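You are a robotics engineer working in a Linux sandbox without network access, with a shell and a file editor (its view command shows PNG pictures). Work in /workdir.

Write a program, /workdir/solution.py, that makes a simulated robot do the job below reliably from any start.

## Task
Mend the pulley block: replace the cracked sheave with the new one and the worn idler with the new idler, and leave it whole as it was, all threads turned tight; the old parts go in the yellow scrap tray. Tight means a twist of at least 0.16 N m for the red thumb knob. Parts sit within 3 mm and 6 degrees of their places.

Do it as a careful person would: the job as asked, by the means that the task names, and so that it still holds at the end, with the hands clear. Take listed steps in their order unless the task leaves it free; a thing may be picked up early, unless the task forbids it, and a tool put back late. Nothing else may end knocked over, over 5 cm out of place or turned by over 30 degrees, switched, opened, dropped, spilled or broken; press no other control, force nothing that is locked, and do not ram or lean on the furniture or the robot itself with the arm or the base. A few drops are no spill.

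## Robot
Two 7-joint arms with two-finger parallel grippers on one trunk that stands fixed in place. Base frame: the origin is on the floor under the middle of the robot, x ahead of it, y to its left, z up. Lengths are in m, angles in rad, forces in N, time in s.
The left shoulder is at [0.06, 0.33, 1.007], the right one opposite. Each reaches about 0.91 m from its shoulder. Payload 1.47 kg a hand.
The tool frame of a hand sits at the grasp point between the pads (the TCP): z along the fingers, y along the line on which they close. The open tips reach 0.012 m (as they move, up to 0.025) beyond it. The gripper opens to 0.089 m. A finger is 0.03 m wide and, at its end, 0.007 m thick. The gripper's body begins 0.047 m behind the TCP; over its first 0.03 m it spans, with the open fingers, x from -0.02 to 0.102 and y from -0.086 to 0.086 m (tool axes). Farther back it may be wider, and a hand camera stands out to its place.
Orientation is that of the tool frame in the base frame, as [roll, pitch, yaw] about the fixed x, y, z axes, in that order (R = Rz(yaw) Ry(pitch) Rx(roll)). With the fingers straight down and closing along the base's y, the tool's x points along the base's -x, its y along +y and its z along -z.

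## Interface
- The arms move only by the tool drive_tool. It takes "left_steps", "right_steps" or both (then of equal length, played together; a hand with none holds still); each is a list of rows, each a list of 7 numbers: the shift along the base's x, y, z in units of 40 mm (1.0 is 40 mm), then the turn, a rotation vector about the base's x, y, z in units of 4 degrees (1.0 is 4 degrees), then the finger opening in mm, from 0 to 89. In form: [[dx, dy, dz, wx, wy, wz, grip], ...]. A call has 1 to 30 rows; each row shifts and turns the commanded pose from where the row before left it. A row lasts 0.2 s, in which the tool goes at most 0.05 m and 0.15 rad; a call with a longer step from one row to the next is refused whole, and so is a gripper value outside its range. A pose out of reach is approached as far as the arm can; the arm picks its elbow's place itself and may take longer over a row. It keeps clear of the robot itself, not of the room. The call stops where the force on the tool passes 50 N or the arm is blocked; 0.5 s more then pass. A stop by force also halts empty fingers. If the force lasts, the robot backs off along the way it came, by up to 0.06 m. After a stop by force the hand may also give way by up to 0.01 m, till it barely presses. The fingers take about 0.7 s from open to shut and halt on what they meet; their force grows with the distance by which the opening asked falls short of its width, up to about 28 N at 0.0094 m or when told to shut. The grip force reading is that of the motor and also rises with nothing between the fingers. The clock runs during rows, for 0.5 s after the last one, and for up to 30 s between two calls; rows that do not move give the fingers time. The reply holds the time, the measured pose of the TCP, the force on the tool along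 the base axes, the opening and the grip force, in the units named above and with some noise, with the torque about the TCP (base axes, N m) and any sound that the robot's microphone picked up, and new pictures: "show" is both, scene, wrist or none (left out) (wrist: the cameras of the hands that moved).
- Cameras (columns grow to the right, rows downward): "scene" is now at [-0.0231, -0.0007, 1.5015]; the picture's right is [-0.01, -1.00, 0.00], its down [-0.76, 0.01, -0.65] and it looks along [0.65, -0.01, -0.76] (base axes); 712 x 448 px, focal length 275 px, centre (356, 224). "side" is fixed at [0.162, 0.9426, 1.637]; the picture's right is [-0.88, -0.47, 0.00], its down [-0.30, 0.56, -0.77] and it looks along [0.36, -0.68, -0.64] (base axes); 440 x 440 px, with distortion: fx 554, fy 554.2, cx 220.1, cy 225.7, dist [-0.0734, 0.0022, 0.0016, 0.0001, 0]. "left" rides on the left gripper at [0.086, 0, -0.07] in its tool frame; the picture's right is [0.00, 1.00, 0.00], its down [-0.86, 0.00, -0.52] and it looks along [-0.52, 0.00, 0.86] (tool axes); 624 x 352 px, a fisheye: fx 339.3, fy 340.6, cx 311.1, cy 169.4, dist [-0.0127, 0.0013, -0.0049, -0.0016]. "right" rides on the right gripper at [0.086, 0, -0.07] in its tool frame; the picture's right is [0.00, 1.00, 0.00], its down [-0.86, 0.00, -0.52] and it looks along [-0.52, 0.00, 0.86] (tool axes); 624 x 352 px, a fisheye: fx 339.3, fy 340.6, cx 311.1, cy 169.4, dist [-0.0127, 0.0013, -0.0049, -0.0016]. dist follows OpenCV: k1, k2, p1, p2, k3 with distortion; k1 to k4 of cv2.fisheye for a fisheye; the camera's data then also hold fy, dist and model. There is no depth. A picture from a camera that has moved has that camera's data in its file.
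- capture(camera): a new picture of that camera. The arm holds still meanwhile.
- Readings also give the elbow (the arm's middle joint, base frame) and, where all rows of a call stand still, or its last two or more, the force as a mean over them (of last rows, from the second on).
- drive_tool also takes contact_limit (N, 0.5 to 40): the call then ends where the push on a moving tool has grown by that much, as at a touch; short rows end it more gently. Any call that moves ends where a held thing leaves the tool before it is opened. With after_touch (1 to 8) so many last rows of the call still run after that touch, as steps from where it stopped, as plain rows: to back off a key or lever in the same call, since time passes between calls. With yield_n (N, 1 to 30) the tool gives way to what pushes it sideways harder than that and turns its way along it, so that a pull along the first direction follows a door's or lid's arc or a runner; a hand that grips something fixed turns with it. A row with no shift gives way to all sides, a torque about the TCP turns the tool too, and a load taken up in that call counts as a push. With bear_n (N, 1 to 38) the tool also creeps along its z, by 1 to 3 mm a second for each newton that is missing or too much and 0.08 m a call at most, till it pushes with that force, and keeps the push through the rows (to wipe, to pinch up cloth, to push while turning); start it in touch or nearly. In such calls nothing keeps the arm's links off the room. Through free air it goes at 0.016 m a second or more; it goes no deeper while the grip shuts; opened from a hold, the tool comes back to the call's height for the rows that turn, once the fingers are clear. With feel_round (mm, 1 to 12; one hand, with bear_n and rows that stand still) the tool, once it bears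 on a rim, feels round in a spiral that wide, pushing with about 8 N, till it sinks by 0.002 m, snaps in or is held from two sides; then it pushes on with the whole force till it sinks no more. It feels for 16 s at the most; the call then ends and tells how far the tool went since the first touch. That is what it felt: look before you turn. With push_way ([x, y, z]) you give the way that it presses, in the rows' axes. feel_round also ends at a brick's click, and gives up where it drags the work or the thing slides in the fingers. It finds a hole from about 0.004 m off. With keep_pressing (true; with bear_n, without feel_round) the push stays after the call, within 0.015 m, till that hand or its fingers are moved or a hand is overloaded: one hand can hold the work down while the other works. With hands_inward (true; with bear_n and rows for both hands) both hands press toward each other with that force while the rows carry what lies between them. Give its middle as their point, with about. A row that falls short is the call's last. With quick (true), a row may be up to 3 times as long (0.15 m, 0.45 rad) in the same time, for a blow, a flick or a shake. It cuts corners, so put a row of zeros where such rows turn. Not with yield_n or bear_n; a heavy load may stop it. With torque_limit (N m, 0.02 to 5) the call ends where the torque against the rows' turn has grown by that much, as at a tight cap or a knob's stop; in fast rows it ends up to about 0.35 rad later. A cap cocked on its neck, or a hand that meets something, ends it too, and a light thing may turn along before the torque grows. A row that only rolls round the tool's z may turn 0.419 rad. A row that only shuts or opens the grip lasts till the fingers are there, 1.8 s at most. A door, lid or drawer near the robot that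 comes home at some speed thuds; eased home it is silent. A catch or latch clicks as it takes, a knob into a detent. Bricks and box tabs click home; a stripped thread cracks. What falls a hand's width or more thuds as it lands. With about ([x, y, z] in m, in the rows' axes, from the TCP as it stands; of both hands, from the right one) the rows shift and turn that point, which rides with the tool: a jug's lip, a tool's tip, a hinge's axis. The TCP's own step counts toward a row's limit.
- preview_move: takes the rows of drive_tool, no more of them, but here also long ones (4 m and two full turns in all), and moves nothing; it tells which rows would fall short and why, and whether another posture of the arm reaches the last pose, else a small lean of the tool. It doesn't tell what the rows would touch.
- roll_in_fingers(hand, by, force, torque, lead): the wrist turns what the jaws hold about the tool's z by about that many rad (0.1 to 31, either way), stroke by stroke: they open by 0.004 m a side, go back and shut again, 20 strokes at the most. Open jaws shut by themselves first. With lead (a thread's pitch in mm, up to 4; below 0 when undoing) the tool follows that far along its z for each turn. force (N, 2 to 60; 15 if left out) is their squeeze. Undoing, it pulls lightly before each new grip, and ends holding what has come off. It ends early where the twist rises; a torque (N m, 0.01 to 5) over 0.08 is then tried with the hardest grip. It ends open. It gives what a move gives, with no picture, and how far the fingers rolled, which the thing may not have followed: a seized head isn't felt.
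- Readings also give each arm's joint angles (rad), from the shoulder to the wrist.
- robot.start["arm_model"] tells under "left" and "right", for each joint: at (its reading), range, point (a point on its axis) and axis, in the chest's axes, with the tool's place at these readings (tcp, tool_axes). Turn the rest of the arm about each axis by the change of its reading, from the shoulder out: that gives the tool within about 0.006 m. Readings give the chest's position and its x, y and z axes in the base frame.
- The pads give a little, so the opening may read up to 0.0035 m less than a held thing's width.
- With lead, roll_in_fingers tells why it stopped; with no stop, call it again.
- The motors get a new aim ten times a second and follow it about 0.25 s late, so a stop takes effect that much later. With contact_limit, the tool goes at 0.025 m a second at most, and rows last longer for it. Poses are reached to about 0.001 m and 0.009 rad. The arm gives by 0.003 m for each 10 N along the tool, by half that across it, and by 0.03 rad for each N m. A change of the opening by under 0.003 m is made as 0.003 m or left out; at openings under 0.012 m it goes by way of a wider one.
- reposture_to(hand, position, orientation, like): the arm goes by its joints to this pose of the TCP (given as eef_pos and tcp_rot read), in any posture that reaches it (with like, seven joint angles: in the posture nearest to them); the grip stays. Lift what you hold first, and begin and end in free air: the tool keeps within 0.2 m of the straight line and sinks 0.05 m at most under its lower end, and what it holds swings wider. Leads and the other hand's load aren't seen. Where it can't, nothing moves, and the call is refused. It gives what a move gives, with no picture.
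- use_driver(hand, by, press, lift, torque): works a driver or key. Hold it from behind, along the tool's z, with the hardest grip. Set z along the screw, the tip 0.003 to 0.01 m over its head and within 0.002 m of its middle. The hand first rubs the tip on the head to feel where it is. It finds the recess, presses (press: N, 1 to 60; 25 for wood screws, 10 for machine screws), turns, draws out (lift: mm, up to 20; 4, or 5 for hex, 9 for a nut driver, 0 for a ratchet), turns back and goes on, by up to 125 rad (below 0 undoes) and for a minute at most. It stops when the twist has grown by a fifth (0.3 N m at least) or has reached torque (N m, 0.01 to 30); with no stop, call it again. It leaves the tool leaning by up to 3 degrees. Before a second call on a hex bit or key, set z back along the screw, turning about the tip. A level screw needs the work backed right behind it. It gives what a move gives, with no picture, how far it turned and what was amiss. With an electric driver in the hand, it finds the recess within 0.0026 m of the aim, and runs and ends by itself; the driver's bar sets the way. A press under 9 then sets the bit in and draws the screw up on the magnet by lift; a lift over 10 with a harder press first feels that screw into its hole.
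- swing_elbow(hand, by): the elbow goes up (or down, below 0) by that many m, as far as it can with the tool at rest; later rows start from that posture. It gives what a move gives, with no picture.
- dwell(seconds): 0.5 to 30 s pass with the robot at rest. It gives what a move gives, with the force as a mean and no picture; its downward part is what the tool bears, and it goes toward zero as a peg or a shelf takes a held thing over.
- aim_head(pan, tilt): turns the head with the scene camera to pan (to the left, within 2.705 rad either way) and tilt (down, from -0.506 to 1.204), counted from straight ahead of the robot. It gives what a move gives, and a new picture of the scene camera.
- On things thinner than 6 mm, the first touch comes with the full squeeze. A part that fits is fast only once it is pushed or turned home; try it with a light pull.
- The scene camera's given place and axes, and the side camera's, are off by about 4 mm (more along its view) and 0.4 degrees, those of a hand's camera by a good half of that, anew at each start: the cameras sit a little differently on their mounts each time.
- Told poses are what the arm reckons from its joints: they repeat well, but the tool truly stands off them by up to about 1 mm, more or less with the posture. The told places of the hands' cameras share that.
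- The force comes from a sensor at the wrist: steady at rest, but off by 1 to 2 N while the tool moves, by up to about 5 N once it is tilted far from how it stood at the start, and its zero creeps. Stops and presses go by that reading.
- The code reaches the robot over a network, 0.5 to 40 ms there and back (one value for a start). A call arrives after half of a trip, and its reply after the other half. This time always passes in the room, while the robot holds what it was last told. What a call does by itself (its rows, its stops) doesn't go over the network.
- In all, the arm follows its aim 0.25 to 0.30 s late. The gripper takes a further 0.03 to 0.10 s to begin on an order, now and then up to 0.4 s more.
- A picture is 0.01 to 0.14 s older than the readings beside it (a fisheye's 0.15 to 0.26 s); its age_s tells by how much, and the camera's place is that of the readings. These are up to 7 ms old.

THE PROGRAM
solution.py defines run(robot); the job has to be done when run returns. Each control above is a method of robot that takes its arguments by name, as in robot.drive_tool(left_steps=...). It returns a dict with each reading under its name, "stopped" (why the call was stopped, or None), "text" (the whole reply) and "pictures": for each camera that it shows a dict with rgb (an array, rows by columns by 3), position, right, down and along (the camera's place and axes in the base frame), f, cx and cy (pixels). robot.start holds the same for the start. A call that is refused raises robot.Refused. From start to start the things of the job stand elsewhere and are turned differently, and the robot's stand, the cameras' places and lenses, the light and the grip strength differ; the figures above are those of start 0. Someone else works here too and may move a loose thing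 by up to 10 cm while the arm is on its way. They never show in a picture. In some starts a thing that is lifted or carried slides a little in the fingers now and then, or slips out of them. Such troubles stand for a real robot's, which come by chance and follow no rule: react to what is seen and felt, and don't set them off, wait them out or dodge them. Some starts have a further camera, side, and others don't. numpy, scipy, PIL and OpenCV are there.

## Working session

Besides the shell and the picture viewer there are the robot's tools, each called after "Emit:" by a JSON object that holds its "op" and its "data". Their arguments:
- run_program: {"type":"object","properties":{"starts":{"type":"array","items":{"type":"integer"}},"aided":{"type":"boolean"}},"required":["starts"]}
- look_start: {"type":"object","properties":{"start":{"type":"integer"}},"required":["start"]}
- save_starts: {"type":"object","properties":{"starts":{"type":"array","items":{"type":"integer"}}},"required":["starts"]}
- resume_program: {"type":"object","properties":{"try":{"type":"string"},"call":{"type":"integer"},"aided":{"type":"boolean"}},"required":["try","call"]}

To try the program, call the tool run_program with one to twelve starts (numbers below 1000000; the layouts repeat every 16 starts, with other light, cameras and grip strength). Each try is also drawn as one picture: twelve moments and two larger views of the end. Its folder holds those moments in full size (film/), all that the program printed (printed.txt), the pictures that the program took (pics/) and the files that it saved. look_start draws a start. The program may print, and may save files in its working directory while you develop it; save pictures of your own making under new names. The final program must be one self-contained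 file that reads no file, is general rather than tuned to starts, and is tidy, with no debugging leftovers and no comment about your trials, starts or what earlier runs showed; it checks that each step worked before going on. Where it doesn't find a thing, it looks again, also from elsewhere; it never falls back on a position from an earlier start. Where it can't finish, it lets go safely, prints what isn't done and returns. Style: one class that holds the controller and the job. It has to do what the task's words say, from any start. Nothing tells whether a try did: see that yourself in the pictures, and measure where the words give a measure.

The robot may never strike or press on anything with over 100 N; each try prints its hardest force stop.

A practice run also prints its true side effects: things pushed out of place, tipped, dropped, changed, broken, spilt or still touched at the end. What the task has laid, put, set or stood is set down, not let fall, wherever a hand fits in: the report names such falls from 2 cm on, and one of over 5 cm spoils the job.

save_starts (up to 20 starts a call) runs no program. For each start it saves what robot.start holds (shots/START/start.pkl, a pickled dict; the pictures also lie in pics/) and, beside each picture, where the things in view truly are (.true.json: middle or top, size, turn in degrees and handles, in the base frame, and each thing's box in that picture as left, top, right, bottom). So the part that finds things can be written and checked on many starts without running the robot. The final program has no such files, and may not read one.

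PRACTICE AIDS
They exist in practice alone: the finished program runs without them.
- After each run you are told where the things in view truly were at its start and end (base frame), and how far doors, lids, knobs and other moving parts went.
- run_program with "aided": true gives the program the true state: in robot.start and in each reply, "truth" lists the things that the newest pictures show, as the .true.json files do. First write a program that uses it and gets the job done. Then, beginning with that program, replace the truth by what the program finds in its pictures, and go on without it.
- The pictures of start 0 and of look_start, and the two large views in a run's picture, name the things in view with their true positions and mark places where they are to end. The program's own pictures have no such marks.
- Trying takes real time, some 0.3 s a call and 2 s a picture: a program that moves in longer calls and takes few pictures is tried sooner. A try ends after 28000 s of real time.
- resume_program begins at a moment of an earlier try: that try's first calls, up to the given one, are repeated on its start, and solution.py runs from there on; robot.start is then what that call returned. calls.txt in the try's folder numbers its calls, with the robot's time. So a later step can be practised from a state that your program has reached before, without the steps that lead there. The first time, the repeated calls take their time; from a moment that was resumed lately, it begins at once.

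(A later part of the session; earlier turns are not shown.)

```bash
cd /workdir; cat dev/p6_hand.py dev/p7_fit.py dev/p8_job.py
```

```text
    # ------------------------------------------------------------------ taking and putting

    def grip_place(self, part, yaw, lean):
        return self.pose_of(part)[:3] - self.attitude(yaw, lean) @ self.grip_offset(part, lean)

    def grasp(self, hand, part, lean):
        """Shut the fingers on a part. Tells whether it is between them."""
        pose, free_force, free_twist = self.pose_of(part), self.force(hand), self.twist(hand)
        self.set_jaws(hand, 0.0)
        if abs(self.width(hand) + 0.001 - 2 * self.KINDS[part.kind][0]) > 0.004:
            self.set_jaws(hand, self.opening_for(part))
            return False
        offset = (pose[:3] - self.position(hand)) @ self.rotation(hand)
        self.held = SimpleNamespace(hand=hand, part=part, lean=lean, width=self.width(hand), offset=offset * [1, 0, 1],
                                    turn=pose[5] - self.yaw(hand), free_force=free_force, free_twist=free_twist)
        part.where = 'hand'
        return True

    def ungrip(self, where):
        """Open the fingers where they are."""
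        hand, part = self.held.hand, self.held.part
        part.pose = self.pose_of(part)
        part.where, self.held = where, None
        self.set_jaws(hand, self.opening_for(part) - 0.002)

    def release(self, where):
        """Let go of the part and go up."""
        hand, self.held.part.sure = self.held.hand, True
        self.ungrip(where)
        self.rise(hand, self.travel_height())

    def pick(self, part, goal):
        """Take a part off its pin or the board. Tells whether it can go straight to its goal."""
        for _ in range(10):
            on_pin = part.where == 'pin'
            if not on_pin and not part.sure:
                self.examine(part, self.search(part, self.nearest_hand(part.pose)))
            plan = self.plan_pick(part, goal)
            hand = plan.hand
            self.jaws[hand] = self.opening_for(part) + 0.01 * bool(self.tilt(part))
            self.travel(hand, self.grip_place(part, plan.yaw, plan.lean), plan.yaw, plan.lean)
            view = self.look(hand)
            if self.follow_parts(view, but=part) or (on_pin and self.follow_plate(view) > 0.008):
                continue
            if (on_pin or self.approach(part, plan, view)) and self.close_in(part, plan):
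                if not on_pin:
                    self.measure_grip(self.look(hand))
                self.lift_off(hand, part)
                return plan.direct
            if on_pin and not part.sure:
                part.where, part.pose = 'loose', self.pose_of(part)
            part.sure = False
        raise Unfinished(f'the {part.kind} cannot be gripped')

    def approach(self, part, plan, view):
        """Go down to just over a loose part. Tells whether it lies where the plan has it."""
        for near in (False, True):
            pose = self.locate(self.look(plan.hand) if near else view, part)
            if pose is None or self.note(part, pose):
                return False
            if part.kind in self.PERIODS:
                yaws = self.yaws_for(plan.hand, part, part.pose)
                plan.yaw = yaws[np.argmin(abs(yaws - plan.yaw))]
            if not near:
                self.go(plan.hand, self.over(part, plan, 0.012), plan.yaw, plan.lean, still=2)
        return True

    def over(self, part, plan, clearance):
        """The TCP's place with the open fingers just over a part."""
        a, _, height, _ = self.KINDS[part.kind]
        return self.grip_place(part, plan.yaw, plan.lean) + [0, 0, height + clearance + a * abs(self.tilt(part))]

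    def close_in(self, part, plan):
        """Feel the way down round a part and grip it."""
        hand = plan.hand
        place = self.grip_place(part, plan.yaw, plan.lean)
        above = self.over(part, plan, 0.006 if part.sure else 0.05)
        self.go(hand, above, plan.yaw, plan.lean)
        self.centre(hand, above, 0.0008)
        if self.lower(hand, self.position(hand)[2] - place[2], 4.0, 0.004):
            if self.position(hand)[2] > place[2] + 0.004:
                return False
            self.shift(hand, [0, 0, 0.001])
        return self.grasp(hand, part, plan.lean)

    def lift_off(self, hand, part):
        """Lift the held part, with care while it is on its pin."""
        for _ in range(5):
            pose = self.pose_of(part)
            rest = self.plate[2] + self.PIN_TOP + 0.004 - pose[2]
            if rest < 0.001 or not self.over_pin(pose) or not self.shift(hand, [0, 0, rest], 0.005, contact_limit=6.0):
                return self.rise(hand, self.travel_height())
            self.shift(hand, [0, 0, -0.002], still=2)
            self.give_way(hand)
        raise Unfinished(f'the {part.kind} is stuck on its pin')

    def over_pin(self, pose):
        return min(np.linalg.norm((pose - self.on_plate(side, 0))[:2]) for side in (1, 0, -1)) < 0.008

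    def give_way(self, hand):
        """Move a little the way the held part is being pushed sideways."""
        push = (self.force(hand) - self.held.free_force)[:2]
        self.shift(hand, [*np.clip(0.00025 * push, -0.001, 0.001), 0])

    def carry_place(self, pose, yaw):
        """Where the TCP has to be for the held part to be at a pose."""
        return pose[:3] - self.attitude(yaw, self.held.lean) @ self.held.offset

    def carry(self, pose, yaw):
        """Carry the held part over a pose and look at it there."""
        hand = self.held.hand
        self.travel(hand, self.carry_place(pose, yaw), yaw, self.held.lean)
        view = self.look(hand)
        self.measure_slide(view)
        return view

    def set_down(self, pose, yaw, where, trusting):
        """Lower the held part till it rests at a pose, and let go. Tells whether the way was free."""
        hand, part = self.held.hand, self.held.part
        place = self.carry_place(pose, yaw)
        a, _, height, _ = self.KINDS[part.kind]
        allowed = 0.005 + a * abs(self.tilt(part)) + height * trusting
        self.go(hand, place + [0, 0, 0.034], yaw, self.held.lean)
        touched = self.lower(hand, 0.026, step=0.005) or self.lower(hand, 0.016)
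        if not touched or self.position(hand)[2] - place[2] > allowed:
            return False
        level = not self.tilt(part)
        self.release(where)
        part.pose[2], part.sure = pose[2], level
        return True

    def park(self, part):
        """Put the held part on a free bit of the board."""
        shunned = []
        for _ in range(6):
            pose, yaw = self.parking_spot(part, shunned)
            if self.follow_parts(self.carry(pose, yaw), but=part):
                continue
            if self.set_down(pose, yaw, 'loose', trusting=len(shunned) > 0):
                return
            shunned.append((part.kind, pose))
        raise Unfinished(f'the {part.kind} cannot be put down')

    def scrap(self, part):
        """Lay the held old wheel in the tray, or on the board if the tray has to be looked for."""
        for attempt in range(5):
            cost, pose, yaw = self.best_delivery(self.held.hand, part, 'tray', self.held.lean, self.held.turn)
            if not np.isfinite(cost):
                break
            spot = self.own_axes(self.tray.pose, pose)
            tray = self.locate(self.carry(pose, yaw), self.tray)
            if tray is None:
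                self.tray.sure = False
                break
            if not self.note(self.tray, tray) and self.set_down(self.in_tray(spot), yaw, 'tray', trusting=attempt > 1):
                part.spot = self.own_axes(self.tray.pose, part.pose)
                return
        self.park(part)

    # ------------------------------------------------------------------ pins and threads

    def fit(self, part):
        """Put the held part on its pin; if it won't go, park it for a new grip."""
        hand, failures = self.held.hand, 0
        for _ in range(5):
            cost, seat, yaw = self.best_delivery(hand, part, 'pin', self.held.lean, self.held.turn)
            if failures == 2 or not np.isfinite(cost):
                break
            if part.kind == 'knob':
                yaw = self.middle_yaw[hand] + self.STROKE / 2
            if self.follow_plate(self.carry(seat, yaw)) > 0.004:
                continue
            if part.kind == 'knob' and self.start_knob(part, yaw):
                return self.screw_down(part)
            if part.kind != 'knob' and self.thread_on(part, yaw):
                return self.release('pin')
            failures += 1
        self.park(part)

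    def pin_top(self, part, yaw):
        """Bring the held part just over its pin. Gives the TCP's place at which it would touch the pin's top."""
        top = self.carry_place(np.r_[self.seat(part)[:2], self.plate[2] + self.PIN_TOP], yaw)
        self.go(self.held.hand, top + [0, 0, 0.016], yaw, self.held.lean, tolerance=0.001)
        self.held.free_force = self.force(self.held.hand)
        self.lower(self.held.hand, 0.011, step=0.004)
        return top

    def probe(self, hand, rim, offset, depth):
        """Feel down beside a place, by x + iy. Gives how far below it the hand got."""
        self.shift(hand, [0, 0, max(rim[2] + 0.003 - self.position(hand)[2], 0.001)])
        self.centre(hand, rim + [offset.real, offset.imag, 0])
        self.lower(hand, self.position(hand)[2] - rim[2] + depth)
        return rim[2] - self.position(hand)[2]

    @staticmethod
    def round_about(yaw):
        """Offsets as x + iy, in ever wider rings."""
        ring = 0.0012 * np.exp(1j * (yaw + np.array([0, 3, 1, 4, 2, 5]) * np.pi / 3))
        return np.r_[ring, 1.8j * ring, 2.7 * ring]

    def thread_on(self, part, yaw):
        """Lower the held part down its pin, trying round about wherever it catches. Tells whether it is seated."""
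        hand = self.held.hand
        if part.kind == 'bar':
            yaw += self.wrap(self.plate[5] - self.held.turn - yaw, np.pi)
        axis = self.pin_top(part, yaw)
        self.centre(hand, axis)
        for _ in range(4):
            rest = self.pose_of(part)[2] - self.seat(part)[2]
            if rest < 0.008 or not self.lower(hand, rest - 0.004, step=0.004):
                self.lower(hand, 0.01)
            if self.pose_of(part)[2] - self.seat(part)[2] < 0.003:
                return True
            rim = np.r_[axis[:2], self.position(hand)[2]]
            offsets = self.round_about(yaw)[:18 if rim[2] > axis[2] - 0.003 else 9]
            if not any(self.probe(hand, rim, offset, 0.005) > 0.002 for offset in offsets):
                break
            axis[:2] = self.position(hand)[:2]
        self.lift_off(hand, part)
        return False

    def start_knob(self, knob, yaw):
        """Feel for the stud with the held knob and start it on the thread. Tells whether that worked."""
        hand = self.held.hand
        rim = self.pin_top(knob, yaw)
        below = self.probe(hand, rim, 0.004j * np.exp(1j * yaw), 0.009)
        if below > 0.007:
            return False
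        rim[2] -= below
        for offset in np.r_[0, self.round_about(yaw)]:
            if self.probe(hand, rim, offset, 0.009) > 0.002:
                self.shift(hand, [0, 0, -0.002], still=1)
                self.roll(hand, -self.STROKE, self.pose_of(knob), -self.STROKE_LEAD)
                self.shift(hand, [0, 0, 0.0015])
                if self.holds_on_thread(hand):
                    return True
                self.rise(hand, rim[2] + 0.006)
                self.go(hand, yaw=yaw)
        return False

    def holds_on_thread(self, hand):
        """Pull lightly at the held knob. Tells whether the thread keeps it."""
        self.shift(hand, [0, 0, 0.0035], still=2)
        return self.force(hand)[2] < self.held.free_force[2] - 1.8

    def knob_stance(self, knob, yaw):
        """The yaw next to the given one with a lobe facing a jaw, and the TCP's place for gripping so."""
        yaw += self.wrap(knob.pose[5] + np.pi / 2 - yaw, np.pi / 5)
        lobe = 0.001 * np.sign(np.cos(5 * (yaw + np.pi / 2 - knob.pose[5])))
        place = self.grip_place(knob, yaw, 0.0) + lobe * self.attitude(yaw)[:, 1]
        return yaw, place + [0, 0, knob.raised]

    def regrip_knob(self, hand, knob, direction):
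        """With open fingers, wind the wrist back and grip the knob for a stroke in that direction."""
        yaw, place = self.knob_stance(knob, self.free_yaw(hand) - direction * self.STROKE / 2)
        self.go(hand, place, yaw, 0.0, tolerance=0.001)
        self.centre(hand, place, 0.0006)
        if not self.grasp(hand, knob, 0.0):
            raise Unfinished('a knob is not on its stud')
        self.held.offset = (self.seat(knob)[:3] + [0, 0, knob.raised] - self.position(hand)) @ self.rotation(hand)

    def over_knob(self, hand, knob, yaw):
        """Look at a knob on its stud and put the open fingers round it. Tells whether it is there."""
        self.jaws[hand] = self.opening_for(knob)
        for _ in range(3):
            self.travel(hand, self.seat(knob), yaw)
            view = self.look(hand)
            if self.follow_plate(view) < 0.008:
                break
        pose, score = self.pinpoint(view, 'knob', self.seat(knob) + [0, 0, knob.raised, 0, 0, 0], 0.004, 0.63)
        if score < 0.4:
            return False
        knob.pose = pose
        yaw, place = self.knob_stance(knob, yaw)
        self.go(hand, place + [0, 0, 0.024], yaw, 0.0)
        return not self.lower(hand, 0.023, 4.0, 0.005)

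    def unscrew(self, knob):
        """Turn a knob off its stud and put it on the board."""
        hand = self.nearest_hand(self.seat(knob))
        if not self.over_knob(hand, knob, self.middle_yaw[hand] - self.STROKE / 2):
            knob.where, knob.pose, knob.sure = 'loose', self.pose_of(knob), False
            return
        for _ in range(20):
            self.regrip_knob(hand, knob, 1)
            self.roll(hand, self.STROKE, self.seat(knob), self.STROKE_LEAD)
            knob.raised = min(knob.raised + self.STROKE_LEAD, 0.007)
            if not self.holds_on_thread(hand):
                self.lift_off(hand, knob)
                return self.park(knob)
            self.ungrip('pin')
        raise Unfinished('a knob does not come off')

    def screw_down(self, knob):
        """Run the started knob down its thread and tighten it; one that binds early is not sure to be on straight."""
        hand = self.held.hand
        knob.raised = 0.0065
        for _ in range(20):
            self.ungrip('pin')
            self.regrip_knob(hand, knob, -1)
            start = self.yaw(hand)
            bound = self.roll(hand, -self.STROKE, self.seat(knob), -self.STROKE_LEAD, torque_limit=0.12)
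            knob.raised = max(knob.raised + self.STROKE_LEAD * (self.yaw(hand) - start) / self.STROKE, 0.0)
            if bound and self.tighten(knob):
                self.release('pin')
                knob.sure = knob.raised < 0.003
                return
        raise Unfinished('a knob does not get tight')

    def tighten(self, knob):
        """Turn the held knob on in small steps, feeling its twist at rest. Tells whether it is tight."""
        hand = self.held.hand
        for step in range(14):
            self.roll(hand, -0.06, self.seat(knob), still=2)
            twist = self.twist(hand) - self.held.free_twist
            if twist > self.TIGHT:
                return True
            if step >= 2 and twist < 0.06:
                break
        return False

    # ------------------------------------------------------------------ the job

    def transfer(self, part, goal):
        """Bring a part to the board, the tray or its pin, whatever happens on the way."""
        for _ in range(12):
            try:
                if goal == 'tray' and not self.tray.sure:
                    self.search(self.tray, self.nearest_hand(self.tray.pose))
                    self.tray.sure = True
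                if part.kind == 'knob' and part.where == 'pin':
                    self.unscrew(part)
                elif not self.pick(part, goal) or goal == 'board':
                    self.park(part)
                elif goal == 'tray':
                    self.scrap(part)
                else:
                    self.fit(part)
            except Slipped:
                self.recover(part, goal)
            on_board = part.where == 'loose' and abs(part.pose[2] - self.plate[2]) < 0.002 and not self.tilt(part)
            if part.sure and (on_board if goal == 'board' else part.where == goal):
                return
        raise Unfinished(f'the {part.kind} does not get to the {goal}')

    def recover(self, part, goal):
        """Find a part that has slipped out of the fingers; over its pin, it is first felt for there."""
        hand = self.held.hand
        self.ungrip('loose')
        self.rise(hand, self.travel_height())
        part.sure, part.raised = False, 0.007
        if np.linalg.norm((part.pose - self.seat(part))[:2]) < 0.008:
            part.where = 'pin'
            return
        self.examine(part, self.search(part, hand))
        if goal == 'tray' and self.gap('tray', self.tray.pose, self.pose_of(part)) < -self.KINDS[part.kind][0]:
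            part.where, part.spot = 'tray', self.own_axes(self.tray.pose, self.pose_of(part))

    def tell_wheels_apart(self, hand):
        """See which pin carries the large wheel."""
        self.travel(hand, self.plate, self.middle_yaw[hand])
        view = self.look(hand)
        self.follow_plate(view)
        wheels = [part for part in self.parts if part.kind.endswith(('sheave', 'idler'))]
        scores = [sum(self.pinpoint(view, part.kind, self.on_plate(way * part.side, self.SEATS['sheave']))[1]
                      for part in wheels if part.where == 'pin') for way in (1, -1)]
        if scores[1] > scores[0]:
            for part in wheels:
                part.side = -part.side

    def named(self, *kinds):
        return [part for kind in kinds for part in self.parts if part.kind == kind]

    def mend(self):
        self.survey()
        main = self.nearest_hand(self.plate)
        self.calibrate(main, first=True)
        self.calibrate(self.HANDS[main == self.HANDS[0]], first=False)
        for part in self.named('knob', 'bar'):
            self.transfer(part, 'board')
        self.tell_wheels_apart(self.busy)
        for part in self.named('spacer'):
            self.transfer(part, 'board')
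        for part in self.named('old idler', 'old sheave'):
            self.transfer(part, 'tray')
            part.done = True
        for part in self.named('new idler', 'new sheave', 'spacer', 'bar', 'knob'):
            self.transfer(part, 'pin')
            part.done = True

    def let_go(self):
        """Put down what is in hand: on a free bit of the board, or else right where it is."""
        hand, part = self.held.hand, self.held.part
        try:
            try:
                self.lift_off(hand, part)
                self.park(part)
            except (Unfinished, self.robot.Refused):
                self.lower(hand, self.pose_of(part)[2] - self.plate[2] + 0.02, step=0.004)
                self.release('loose')
        except Slipped:
            self.release('loose')

    def work(self):
        try:
            self.mend()
            print('The pulley block is mended.')
        except (Unfinished, self.robot.Refused) as reason:
            left = [part.kind for part in self.parts if not part.done] or ['everything']
            print(f'Stopped: {reason}. Not done: {", ".join(left)}.')
            if self.held:
                self.let_go()
        for hand in self.HANDS:
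            self.rest(hand)


def run(robot):
    PulleyMender(robot).work()
```

```bash
cd /workdir; cat dev/p4_plan.py dev/p5_look.py
```

```text
    # ------------------------------------------------------------------ planning

    def on_plate(self, side, height):
        """The pose of something on the pin at that side (0: the middle), that high over the board."""
        yaw = self.plate[5]
        along = side * self.PIN_OFFSET * np.array([-np.sin(yaw), np.cos(yaw)])
        return np.r_[self.plate[:2] + along, self.plate[2] + height, 0, 0, yaw]

    def seat(self, part):
        return self.on_plate(part.side, self.SEATS[part.kind.split()[-1]])

    def in_tray(self, spot):
        """The pose of something on the tray's floor at x + iy of the tray's axes."""
        offset = spot * np.exp(1j * self.tray.pose[5])
        return self.tray.pose + [offset.real, offset.imag, self.TRAY_FLOOR, 0, 0, 0]

    @staticmethod
    def tilt(part):
        """Which way and how far a part leans, as x + iy."""
        return complex(*Rotation.from_euler('xyz', part.pose[3:]).apply([0, 0, 1])[:2])

    def pose_of(self, part):
        """The level pose at which a part is to be gripped or avoided."""
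        if part.where == 'pin':
            return np.r_[self.seat(part)[:5], self.plate[5] if part.kind == 'bar' else part.pose[5]]
        if part.where == 'tray':
            return self.in_tray(part.spot)
        if part.where == 'hand':
            hand = self.held.hand
            return np.r_[self.position(hand) + self.rotation(hand) @ self.held.offset, 0, 0,
                         self.yaw(hand) + self.held.turn]
        middle = (part.pose[:3] + self.top_of(part.kind, part.pose)[0]) / 2
        foot = middle[2] - self.KINDS[part.kind][2] / 2
        return np.r_[middle[:2], max(foot, self.plate[2]) if self.tilt(part) else foot, 0, 0, part.pose[5]]

    @staticmethod
    def own_axes(pose, points):
        """Points as x + iy in the axes of a pose."""
        return (points[..., 0] - pose[0] + 1j * (points[..., 1] - pose[1])) * np.exp(-1j * pose[5])

    def gap(self, kind, pose, points):
        """Level distance of points from a thing, below 0 inside it."""
        a, b = self.KINDS[kind][:2]
        local = self.own_axes(pose, points)
        if a == b and kind != 'tray':
            return abs(local) - a
        x, y = abs(local.real) - a, abs(local.imag) - b
        return np.hypot(np.maximum(x, 0), np.maximum(y, 0)) + np.minimum(np.maximum(x, y), 0)

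    def obstacles(self, but):
        """Kind and pose of all that stands about, but for one part."""
        things = [('plate', self.plate), ('keeper', self.on_plate(0, self.KINDS['plate'][2]))]
        for side in (1, -1):
            things += [('pin', self.on_plate(side, 0)), ('spacer', self.on_plate(side, self.KINDS['plate'][2]))]
        return things + [(part.kind, self.pose_of(part)) for part in self.parts if part is not but]

    def opening_for(self, part):
        return 2 * self.KINDS[part.kind][0] + 0.013

    def grip_offset(self, part, lean):
        """Where the middle of the part's underside lies in the tool's axes when it is gripped."""
        tip = np.array([-0.02 * lean, 0, self.finger_reach(2 * self.KINDS[part.kind][0])])
        up = np.array([np.sin(lean), 0, -np.cos(lean)])
        clear = 0.0035 if part.kind == 'knob' else 0.002
        return tip - up * (clear + (0.015 + tip[0]) * np.sin(lean))

    def hand_points(self, opening):
        """Points on the fingers and on the underside of the gripper's body, in the tool's axes."""
        tip = self.finger_reach(opening - 0.006)
        fingers = [[x, side * (opening / 2 + share * (0.007 + 0.25 * up)), tip - up] for x, side, share, up in
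                   product(np.linspace(-0.015, 0.015, 4), (1, -1), (0, 1), (0, 0.008, 0.016, 0.027, 0.045))]
        wide = 0.064 + opening / 4
        body = [[x, y, -0.043] for x, y in product(np.linspace(-0.02, 0.102, 9), np.linspace(-wide, wide, 11))]
        return np.array(fingers + body)

    def stance_costs(self, hand, part, pose, yaws, lean):
        """For each yaw, how awkward it is to hold the part at that pose; infinite if it cannot be done."""
        tools = self.attitude(yaws, lean)
        places = pose[:3] - tools @ self.grip_offset(part, lean)
        above = np.c_[places[:, :2], np.full(len(yaws), self.travel_height())]
        reach = np.minimum(self.reach_left(hand, places, tools), self.reach_left(hand, above, tools))
        costs = np.where(reach > 0, 15 * np.maximum(0.03 - reach, 0), np.inf)
        points = places[:, None] + self.hand_points(self.opening_for(part)) @ tools.transpose(0, 2, 1)
        for kind, other in self.obstacles(but=part) + [('board', np.r_[self.board[:2], self.plate[2], self.board[3:]])]:
            gaps = self.gap(kind, other, points)
            if kind == 'tray':
                gaps = abs(gaps + 0.002) - 0.002
            gaps = np.where(points[..., 2] < other[2] + self.KINDS[kind][2] + 0.0005, gaps, 1).min(1)
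            costs += np.where(gaps > 0.0005, 100 * np.maximum(0.012 - gaps, 0), np.inf)
        return costs

    def yaws_for(self, hand, part=None, pose=None):
        """The yaws within the wrist's range at which the jaws fit the part."""
        step, first = np.radians(10), 0.0
        if part and part.kind in self.PERIODS:
            step, first = np.pi if part.kind == 'bar' else np.pi / 5, pose[5] + np.pi / 2
        turns = np.arange(-2 * np.pi, 2 * np.pi, step) + self.wrap(first - self.middle_yaw[hand], step)
        return self.middle_yaw[hand] + turns[abs(turns) < 2.65]

    def tray_spots(self, part):
        """The places round the tray's middle that are free for an old wheel."""
        radius = self.KINDS[part.kind][0]
        spots = [self.in_tray(spot) for spot in 0.031 * np.exp(0.25j * np.pi * np.arange(8))]
        spots += [self.in_tray(spot) for spot in (0.07 - radius) * (1 + 1j) * 1j ** np.arange(4)]
        return [spot for spot in spots if all(self.gap(other.kind, self.pose_of(other), spot) > radius + 0.004
                                              for other in self.parts if other.where == 'tray')]

    def best_delivery(self, hand, part, goal, lean, turn):
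        """Cost, pose and yaw of the best way to the goal; turn is the part's yaw less the hand's."""
        options = [(np.inf, None, None)]
        for pose in self.tray_spots(part) if goal == 'tray' else [self.seat(part)]:
            yaws = self.yaws_for(hand)
            if part.kind == 'bar':
                yaws = self.middle_yaw[hand] + self.wrap(np.array([pose[5] - turn]) - self.middle_yaw[hand])
            costs = self.stance_costs(hand, part, pose, yaws, lean) + 0.03 * abs(yaws - self.yaw(hand))
            if goal == 'pin':
                costs += 0.15 * (1 + part.side * np.sin(yaws - pose[5]))
            options.append((costs.min(), pose, yaws[costs.argmin()]))
        return min(options, key=lambda option: option[0])

    def plan_pick(self, part, goal):
        """Hand, lean and yaw for taking a part, and whether it can go straight to its goal that way."""
        pose = self.pose_of(part)
        options = []
        for hand, lean in product(self.HANDS, (0.0, 0.1, 0.2, 0.3, 0.4)):
            yaws = self.yaws_for(hand, part, pose)
            costs = self.stance_costs(hand, part, pose, yaws, lean) + 0.03 * abs(yaws - self.yaw(hand))
            costs += 4 * lean + 0.2 * (hand != self.busy) + np.linalg.norm(pose[:2] - self.shoulder[hand][:2])
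            costs += 10 * abs((self.tilt(part) * np.exp(-1j * yaws)).imag)
            yaw, cost = yaws[costs.argmin()], costs.min()
            if np.isfinite(cost):
                onward = 0 if goal == 'board' else self.best_delivery(hand, part, goal, lean, pose[5] - yaw)[0]
                direct = np.isfinite(onward) and not self.tilt(part) and not (lean and part.kind == 'knob')
                options.append(SimpleNamespace(cost=cost + (onward if direct else 5), hand=hand, lean=lean,
                                               yaw=yaw, direct=direct))
        if not options:
            raise Unfinished(f'no hand can get at the {part.kind}')
        return min(options, key=lambda option: option.cost)

    def parking_spot(self, part, shunned):
        """Pose and yaw for putting the held part on a roomy bit of the board, near its pin."""
        hand, lean = self.held.hand, self.held.lean
        a, b = self.KINDS[part.kind][:2]
        grid = np.array([x + 1j * y for x, y in product(np.arange(-0.13, 0.11, 0.005), np.arange(-0.33, 0.34, 0.01))])
        grid = grid * np.exp(1j * self.board[5]) + complex(*self.board[:2])
        upright = self.attitude(0.0)
        options = []
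        for turn in (0, np.pi / 2, -np.pi / 2, np.pi) if part.kind == 'bar' else (0,):
            yaw = self.board[5] + turn
            spine = grid[:, None] + 1j * np.exp(1j * yaw) * np.linspace(a - b, b - a, 9)
            spine = np.dstack([spine.real, spine.imag])
            room = [self.gap(kind, pose, spine).min(1) - a for kind, pose in self.obstacles(but=part) + shunned]
            margin = (-self.gap('board', self.board, spine)).min(1) - a
            places = np.c_[spine[:, 4], np.full(len(grid), self.travel_height())]
            reach = [self.reach_left(other, places, upright) for other in (hand, self.nearest_hand(self.seat(part)))]
            costs = (4 * np.linalg.norm(places[:, :2] - self.seat(part)[:2], axis=1) + 0.1 * abs(turn)
                     + 30 * np.maximum(0.04 - np.array(room), 0).sum(0) + 30 * np.maximum(0.035 - margin, 0)
                     + 3 * (reach[1] < 0.005))
            usable = (np.min(room, axis=0) > 0.012) & (margin > 0.006) & (reach[0] > 0.008)
            options += [(cost, np.r_[place[:2], self.plate[2], 0, 0, yaw])
                        for cost, place in zip(costs[usable], places[usable])]
        best = (np.inf, None, None)
        for cost, pose in sorted(options, key=lambda option: option[0])[:400]:
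            if cost > best[0]:
                break
            yaws = self.yaws_for(hand)
            if part.kind == 'bar':
                yaws = self.middle_yaw[hand] + self.wrap(np.array([pose[5] - self.held.turn]) - self.middle_yaw[hand])
            costs = cost + self.stance_costs(hand, part, pose, yaws, lean) + 0.05 * abs(yaws - self.yaw(hand))
            costs[abs(yaws - self.middle_yaw[hand]) > 2.7] = np.inf
            if costs.min() < best[0]:
                best = (costs.min(), pose, yaws[costs.argmin()])
        if best[1] is None:
            raise Unfinished(f'no room to put the {part.kind} down')
        return best[1:]

    def nearest_hand(self, pose):
        return min(self.HANDS, key=lambda hand: np.linalg.norm(pose[:2] - self.shoulder[hand][:2]))

    def within_reach(self, hand, place, height):
        """The nearest place that the upright hand can be over at that height."""
        place = np.r_[place[:2], height]
        while self.reach_left(hand, place, self.attitude(0.0)) < 0.008:
            place[:2] += 0.005 * (self.shoulder[hand] - place)[:2]
        return place

    # ------------------------------------------------------------------ looking

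    def look(self, camera):
        picture = self.robot.capture(camera=camera)['pictures'][camera]
        return self.make_view(picture, camera if camera in self.HANDS else None)

    def overviews(self):
        """Pictures of the whole bench with the arms out of the way, from one side after another."""
        for hand in self.HANDS:
            self.rest(hand)
        yield self.look('scene')
        for pan in (0.0, 0.5, -0.5):
            self.readings.update(self.robot.aim_head(pan=pan, tilt=0.85))
            yield self.look('scene')

    def survey(self):
        """Find the block, the board, the tray and the new wheels, and list the parts."""
        found = {}
        for view in self.overviews():
            plate = self.find_block(view)
            if plate is None:
                continue
            board = self.find_board(view, plate)
            self.plate = self.adjust([view], 'plate', np.r_[plate[:2], board[2], plate[3:]], [0.02, 0.02, 0, 0, 0, 0.1], (5.0, 2.0))
            self.board = board
            for kind in ('tray', 'new sheave', 'new idler'):
                found[kind] = self.bench_spots(view, kind)[:1] or found.get(kind)
            if all(found.values()):
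                break
        if not found.get('tray'):
            raise Unfinished('the pulley block or the scrap tray is not to be seen')
        for kind, side in (('knob', 1), ('knob', -1), ('bar', 0), ('spacer', 1), ('spacer', -1), ('old sheave', 1),
                           ('old idler', -1), ('new sheave', 1), ('new idler', -1), ('tray', 0)):
            loose = kind in found
            pose = (found[kind] or [self.board])[0] if loose else self.plate
            self.parts.append(SimpleNamespace(kind=kind, side=side, where='loose' if loose else 'pin', pose=pose.copy(),
                                              sure=not loose, raised=0.0, spot=0j, done=kind == 'tray'))
        self.tray = self.parts[-1]

    def bench_spots(self, view, kind):
        """Where an overview shows something like this, places on the board first."""
        spots = self.candidates(view, kind, self.board, 0.5)
        if kind == 'tray':
            spots = [self.scan([view], kind, spot, 0.04, 0.004, np.arange(-5, 5) * np.pi / 20) for spot in spots]
        return sorted(spots, key=lambda spot: max(self.gap('board', self.board, spot), 0))

    def calibrate(self, hand, first):
        """Measure the block from several sides, and with it the hand's camera."""
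        views = []
        for turn, above, side in ((-2.5, 0.07, 0), (-1.3, -0.015, 1), (0.0, 0.03, 0), (1.3, -0.015, -1), (2.5, 0.0, 0)):
            place = self.within_reach(hand, self.on_plate(side, 0), self.travel_height() + above)
            self.travel(hand, place, self.middle_yaw[hand] + turn * self.wrist_sign[hand], above=above)
            views.append(self.look(hand))
            if first and len(views) == 1:
                self.meet_block(hand, views[0])
        slack = [0.005, 0.005, 0.0002 if first else 0.0007, 0, 0, 0.03]
        plate = self.adjust(views, 'plate', self.plate, slack, (10.0, 6.0, 3.0), calibrate=True)
        plate = self.adjust(views, 'block', np.r_[plate[:2], self.plate[2], plate[3:]], slack, (3.0, 2.0, 1.5), True)
        if np.median([self.agreement(view, 'plate', plate[None]) for view in views]) < 0.45:
            raise Unfinished(f'the {hand} camera cannot make out the block')
        self.plate = np.r_[plate[:2], self.plate[2], plate[3:]]

    def meet_block(self, hand, view):
        """Correct the overview's places by a near look, and their height by touching the cover bar."""
        rough = self.plate
        plate = self.scan([view], 'plate', rough, 0.027, 0.003, np.arange(-2, 3) * 0.025, np.arange(-4, 5) * 0.005)
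        self.plate = self.adjust([view], 'plate', plate, [0.01, 0.01, 0.01, 0, 0, 0.05], (5.0, 3.0, 1.5))
        if self.agreement(view, 'plate', self.plate[None])[0] < 0.4:
            raise Unfinished('the block is not where the overview showed it')
        bar_top = self.SEATS['bar'] + self.KINDS['bar'][2] + self.finger_reach(0)
        self.set_jaws(hand, 0.0)
        self.go(hand, self.plate[:3] + [0, 0, bar_top + 0.018])
        if not self.lower(hand, 0.036):
            raise Unfinished('the cover bar cannot be felt')
        self.plate[2] = self.position(hand)[2] - bar_top
        self.rise(hand, self.travel_height())
        self.set_jaws(hand, 0.089)
        for pose in (self.board, *(part.pose for part in self.parts)):
            pose[:3] += (self.plate - rough)[:3]

    def follow_plate(self, view):
        """Measure the plate anew, as it may have shifted. Tells by how much."""
        plate = self.adjust([view], 'plate', self.plate, [0.001, 0.001, 0, 0, 0, 0.01], (5.0, 3.0, 1.5))
        score = self.agreement(view, 'plate', plate[None])[0]
        if score < 0.55:
            guesses = [self.plate] + (self.candidates(view, 'plate', self.plate, 0.12, 2) if score < 0.3 else [])
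            other, other_score = max((self.pinpoint(view, 'plate', guess, 0.012, 0.08) for guess in guesses),
                                     key=lambda fit: fit[1])
            if other_score > score + 0.1:
                plate, score = other, other_score
        if score < 0.3:
            return 0.0
        plate[5] = self.plate[5] + self.wrap(plate[5] - self.plate[5], np.pi)
        old, self.plate = self.plate, plate
        return np.linalg.norm((plate - old)[:2])

    def has_support(self, part, pose):
        """Whether something can lie level there: above the board only on the plate, below it only off its edge."""
        height = pose[2] - self.plate[2]
        if height > 0.007:
            return self.gap('plate', self.plate, pose) < 0.002
        return height > -0.007 or self.gap('board', self.board, pose) > self.KINDS[part.kind][0] - 0.012

    def could_be(self, view, part, pose):
        """Whether what the picture shows at a pose can be this part: in full view, of its colour, and no other."""
        kind = part.kind
        if self.edges(view, kind, pose[None])[3].mean() < (0.55 if kind == 'tray' else 0.75):
            return False
        top = self.top_of(kind, pose)[0]
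        for other, other_pose in self.obstacles(but=part):
            if other == kind or other[:3] == kind[:3] == 'old':
                other_top = self.top_of(other, other_pose)[0]
                behind = view.place + (top - view.place) * (other_top - view.place)[2] / (top - view.place)[2]
                if np.linalg.norm(behind - other_top) < 0.014:
                    return False
        return self.has_its_colour(view, kind, pose)

    def locate(self, view, part, radius=0.13):
        """The pose of a loose part as a hand's camera shows it, or None."""
        kind = part.kind

        def fits():
            yield self.pinpoint(view, kind, part.pose, 0.004, 0.63 if kind == 'knob' else 0.05)
            near_misses = []
            for level in (0, self.KINDS['plate'][2], -self.BOARD_THICKNESS)[:1 if kind == 'tray' else 3]:
                for spot in self.candidates(view, kind, np.r_[part.pose[:2], self.plate[2] + level], radius, 4):
                    pose, score = self.pinpoint(view, kind, spot, 0.002, 0.05)
                    if self.has_support(part, pose):
                        yield pose, score
                    if kind != 'tray' and self.could_be(view, part, pose):
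                        near_misses.append((pose, score))
            for pose, _ in sorted(near_misses, key=lambda fit: -fit[1])[:3]:
                pose, score = self.free_fit([view], kind, pose)
                yield pose, score - 0.07

        best, best_score = None, 0.45
        for pose, score in fits():
            if score > best_score and self.could_be(view, part, pose):
                best, best_score = pose, score
                if score > (0.55 if kind == 'tray' else 0.68):
                    break
        if best is not None and kind in self.PERIODS and not best[3:5].any():
            best[5] = part.pose[5] + self.wrap(best[5] - part.pose[5], self.PERIODS[kind])
        return best

    def note(self, part, pose):
        """Record where a loose part lies. Tells whether that is clearly not where it was thought to be."""
        change, part.pose = pose - part.pose, pose
        turned = abs(change[5]) * self.KINDS[part.kind][1] * (part.kind in self.PERIODS)
        moved = max(np.linalg.norm(change[:3]), 0.5 * turned, 0.04 * np.hypot(*change[3:5])) > 0.008
        part.sure &= not moved
        return moved

    def follow_parts(self, view, but):
        """Update the loose parts that a picture shows to have moved. Tells whether there were any."""
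        moved = False
        for part in self.parts:
            if part is not but and part.where == 'loose' and part.kind != 'tray':
                near = np.linalg.norm(part.pose[:2] - view.place[:2]) < 0.22
                if near and self.edges(view, part.kind, part.pose[None])[3].mean() > 0.75:
                    pose = self.locate(view, part)
                    if pose is not None and np.linalg.norm((pose - part.pose)[:2]) > 0.018:
                        moved |= self.note(part, pose)
        return moved

    def examine(self, part, view):
        """Add a look from the other side, which shows how high a loose part lies and how it is tilted."""
        hand = view.hand
        yaw = self.yaw(hand) - np.copysign(2.4, self.yaw(hand) - self.middle_yaw[hand])
        self.travel(hand, self.within_reach(hand, part.pose, self.travel_height()), yaw)
        views = [view, self.look(hand)]
        pose, score = self.free_fit(views, part.kind, part.pose)
        part.sure = True
        if score < 0.4:
            return
        part.pose = pose
        if abs(self.tilt(part)) < 0.003 / self.KINDS[part.kind][1]:
            levels = self.plate[2] + np.array([0, self.KINDS['plate'][2], -self.BOARD_THICKNESS, pose[2] - self.plate[2]])
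            level = levels[abs(levels - pose[2]) < 0.004][0]
            part.pose = self.adjust(views, part.kind, np.r_[pose[:2], level, 0, 0, pose[5]],
                                    [0.003, 0.003, 0, 0, 0, 0.1 * (part.kind in self.PERIODS)])

    def search(self, part, hand):
        """Look for a missing thing: from higher up and other sides, then all over the board. Gives the view."""
        def places():
            yield part.pose
            if self.KINDS[part.kind][3]:
                yield from self.bench_spots(next(self.overviews()), part.kind)[:3]
            for along, across in product((0.0, 0.15, -0.15, 0.3, -0.3), (-0.1, 0.05)):
                shift = complex(across, along) * np.exp(1j * self.board[5])
                yield self.board + [shift.real, shift.imag, 0, 0, 0, 0]

        for index, place in enumerate(places()):
            hand = self.nearest_hand(place) if index else hand
            part.pose, part.sure = np.r_[place[:2], self.plate[2], 0, 0, part.pose[5]], False
            for turn in (0.0, 1.6, -1.6)[:3 if index == 0 else 2 if index < 4 else 1]:
                over = self.within_reach(hand, place, self.travel_height() + 0.04)
                self.jaws[hand] = 0.089
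                self.travel(hand, over, self.middle_yaw[hand] + turn, above=0.04)
                view = self.look(hand)
                pose = self.locate(view, part, 0.16)
                if pose is not None:
                    part.pose = pose
                    return view
        raise Unfinished(f'the {part.kind} is not to be found')

    def refit_held(self, view, changes, margin):
        """Take the change of the held part's pose that the picture likes best, if it is better by a margin."""
        held = self.held
        guess = self.pose_of(held.part)
        scores = self.agreement(view, held.part.kind, guess + np.r_[np.zeros((1, 6)), changes])
        if scores.max() > max(scores[0] + margin, 0.35):
            change = changes[scores.argmax() - 1]
            held.offset = held.offset + change[:3] @ view.tool
            held.turn += change[5]

    def measure_grip(self, view):
        """Measure where along the pads the gripped part lies while it still rests."""
        kind = self.held.part.kind
        across = np.arange(-6, 7) * 0.00025 if kind == 'knob' else [0.0]
        turns = {'knob': np.arange(-10, 11) * 0.04, 'bar': np.arange(-20, 21) * 0.002}.get(kind, [0.0])
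        grid = np.array(list(product(np.arange(-20, 21) * 0.00025, across, turns)))
        shifts = (grid[:, 0] + 1j * grid[:, 1]) * np.exp(1j * self.yaw(view.hand))
        self.refit_held(view, np.c_[shifts.real, shifts.imag, np.zeros((len(grid), 3)), grid[:, 2]], 0.0)

    def measure_slide(self, view):
        """Measure how far the lifted part has slid down between the fingers."""
        drops = np.arange(-0.005, self.KINDS[self.held.part.kind][2], 0.0005)
        self.refit_held(view, np.outer(drops, [0, 0, -1, 0, 0, 0]), 0.15)
```

```bash
cd /workdir; cat dev/dbg.py; cat dev/brief.sh; grep -v '^    #' runs/013_start2/log.txt | awk '{ if ($1+0>=0) print }' | head -5 | cut -c1-200
```

```text
# ---------------- development logging (not part of the final program)
import pickle, traceback, functools
np.set_printoptions(precision=1, suppress=True, linewidth=200)
TN={'knob':'red thumb knob','spacer':'brass spacer','bar':'cover bar','tray':'yellow scrap tray','old sheave':'cracked sheave','old idler':'worn idler','plate':'pulley bracket'}
LOG=open('log.txt','w',buffering=1)
def L(*a): print(*a,file=LOG)
class Spy:
    def __init__(s,r): s.r=r; s.start=r.start; s.Refused=r.Refused; s.n=0; s.truth=r.start.get('truth')
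    def __getattr__(s,name):
        def f(**k):
            rep=getattr(s.r,name)(**k); s.n+=1
            if rep.get('truth'): s.truth=rep['truth']
            if name=='drive_tool':
                h='left' if 'left_steps' in k else 'right'; rows=np.array(k[h+'_steps']); t=rows.sum(0)
                ex=' | '.join(l for l in rep['text'].split('\n') if not l.startswith(('left_','right_','time','chest','head','left joints','right joints')))
                L(f"    #{s.n} t{rep['time']:.0f} {h[0]} n{len(rows)} d{t[:3]*40} w{t[5]*4:.0f} g{rows[-1,6]:.0f}",*[f'{a[:3]}={b}' for a,b in k.items() if 'steps' not in a],'->',np.array(rep[h+'_eef_pos'])*1e3,'F',np.array(rep[h+'_force']),'Tz',rep[h+'_ft_torque'][2],'W%.1f'%(rep[h+'_grip_width']*1e3),'J',np.array(rep[h+'_joint angles'])[[0,1,2,6]],ex[:110])
            return rep
        return f
class Dbg(PulleyMender):
    def look(s,cam):
        rep=s.robot.capture(camera=cam); pic=rep['pictures'][cam]
        d={k:v for k,v in s.readings.items() if k not in('pictures','arm_model')}; d['truth']=rep.get('truth')
        d['pic']={k:v for k,v in pic.items() if k!='rgb'}; d['png']=cv2.imencode('.png',pic['rgb'])[1]
        d['state']={k:v for k,v in vars(s).items() if k not in('robot','readings')}; d['stack']=[f.name for f in traceback.extract_stack()[-5:-1] if f.name!='w']
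        pickle.dump(d,open(f'snap_{s.robot.n:04d}.pkl','wb')); L(f'    #{s.robot.n} look',cam,d['stack'][-1])
        return s.make_view(pic,cam if cam in s.HANDS else None)
    def err(s,kind,pose):
        ts=[t for t in s.robot.truth or [] if t['name']==TN.get(kind,kind)]
        if pose is None: return 'None'
        if not ts: return f'{kind} at {pose[:3]*1e3} rpy{np.degrees(pose[3:])}'
        t=min(ts,key=lambda t:np.linalg.norm(np.array(t['centre'])-pose[:3]))
        return f"{kind} at {pose[:3]*1e3} rpy{np.degrees(pose[3:])} ERR {(pose[:3]-np.r_[t['centre'][:2],t['foot_top_z'][0]])*1e3} tyaw {t['yaw']+90} tilt {t['tilt']}"
def wrap(name,after=None,before=True):
    g=getattr(PulleyMender,name)
    def w(s,*a,**k):
        args=[getattr(x,'kind',None) or (x if isinstance(x,(str,bool)) else '') for x in a]
        if before: L(('== ' if name=='transfer' else '  ')+name,*args,f"t{s.readings['time']:.0f}")
        try: r=g(s,*a,**k)
        except Exception as e: L('  !!',name,repr(e)); raise
        if after: L('  >',name,after(s,r,*a))
        return r
    setattr(Dbg,name,w)
for n in 'transfer pick park scrap fit unscrew screw_down recover search lift_off release'.split(): wrap(n)
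wrap('survey',lambda s,r:[s.err('plate',s.plate),]+[s.err(p.kind,p.pose) for p in s.parts[-3:]])
wrap('calibrate',lambda s,r,h:(s.err('plate',s.plate),s.lens[h]*1e3))
wrap('meet_block',lambda s,r,*a:s.err('plate',s.plate))
wrap('follow_plate',lambda s,r,v:s.err('plate',s.plate)+' score %.2f'%s.agreement(v,'plate',s.plate[None])[0],False)
wrap('examine',lambda s,r,p,v:s.err(p.kind,p.pose)+f' sure {p.sure}',False)
wrap('probe',lambda s,r,h,t,o,d:f'off {o*1e3:.1f} miss {(s.position(h)-t)[:2]*1e3} sunk {r and round(r*1e3,1)} F {s.force(h)}',False)
wrap('tighten',lambda s,r,k:f'{r} Tz {s.twist(s.held.hand)} zero {s.held.free_twist} raised {k.raised*1e3:.1f}',False)
wrap('unfold',lambda s,r,h,y:np.round(s.joints(h),2).tolist())
wrap('locate',lambda s,r,v,p,*a:p.kind+' None' if r is None else s.err(p.kind,r)+' score %.2f'%s.agreement(v,p.kind,r[None])[0],False)
for n in ('measure_grip','measure_slide'): wrap(n,lambda s,r,v:s.err(s.held.part.kind,s.pose_of(s.held.part))+' score %.2f'%s.agreement(v,s.held.part.kind,s.pose_of(s.held.part)[None])[0]+f' off {s.held.offset*1e3}',False)
wrap('plan_pick',lambda s,r,*a:f'{r.hand} lean {r.lean} yaw {np.degrees(r.yaw):.0f} cost {r.cost:.2f} direct {r.direct}',False)
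wrap('parking_spot',lambda s,r,*a:f'{(r[0]-s.plate)[:2]*1e3} turn {np.degrees(r[0][5]):.0f} yaw {np.degrees(r[1]):.0f}',False)
for n in 'thread_on start_knob holds_on_thread set_down close_in'.split(): wrap(n,lambda s,r,*a:r,False)
def run(robot):
    m=Dbg(Spy(robot))
    try: m.work()
    except Exception: L(traceback.format_exc()); print(traceback.format_exc()[-600:])
    L('END t',m.readings['time'])
# brief.sh RUNDIR : one line per transfer with its events
awk '/^== /{printf "\n%s %s %s %s %s:",$3,$4,$5,$6,$7} /!! (pick|park|fit|scrap|unscrew|transfer)/{printf " !%s:%s",$2,substr($3,1,7)} /^  search/{printf " search"} /^  park/{printf " park"} /^  unfold/{printf " unf"} /> probe/{printf "."} /> (thread_on|start_knob|set_down|close_in|tighten) False/{printf " %s-F",$2} /^END/{printf "\n%s\n",$0}' runs/$1/log.txt
  survey t0
  > survey ['plate at [613.1 -22.8 779.5] rpy[0.  0.  0.3]', 'new sheave at [532.6 151.2 779.5] rpy[0. 0. 0.] ERR [-12.4   4.2   7.5] tyaw 189.0 tilt 0', 'new idler at [545.1 288.7 779.5] rpy[0. 0. 0.
  calibrate right t5
  unfold right  t5
  > unfold [1.34, 0.15, -0.93, 1.78, 0.12, 1.27, -1.96]
```

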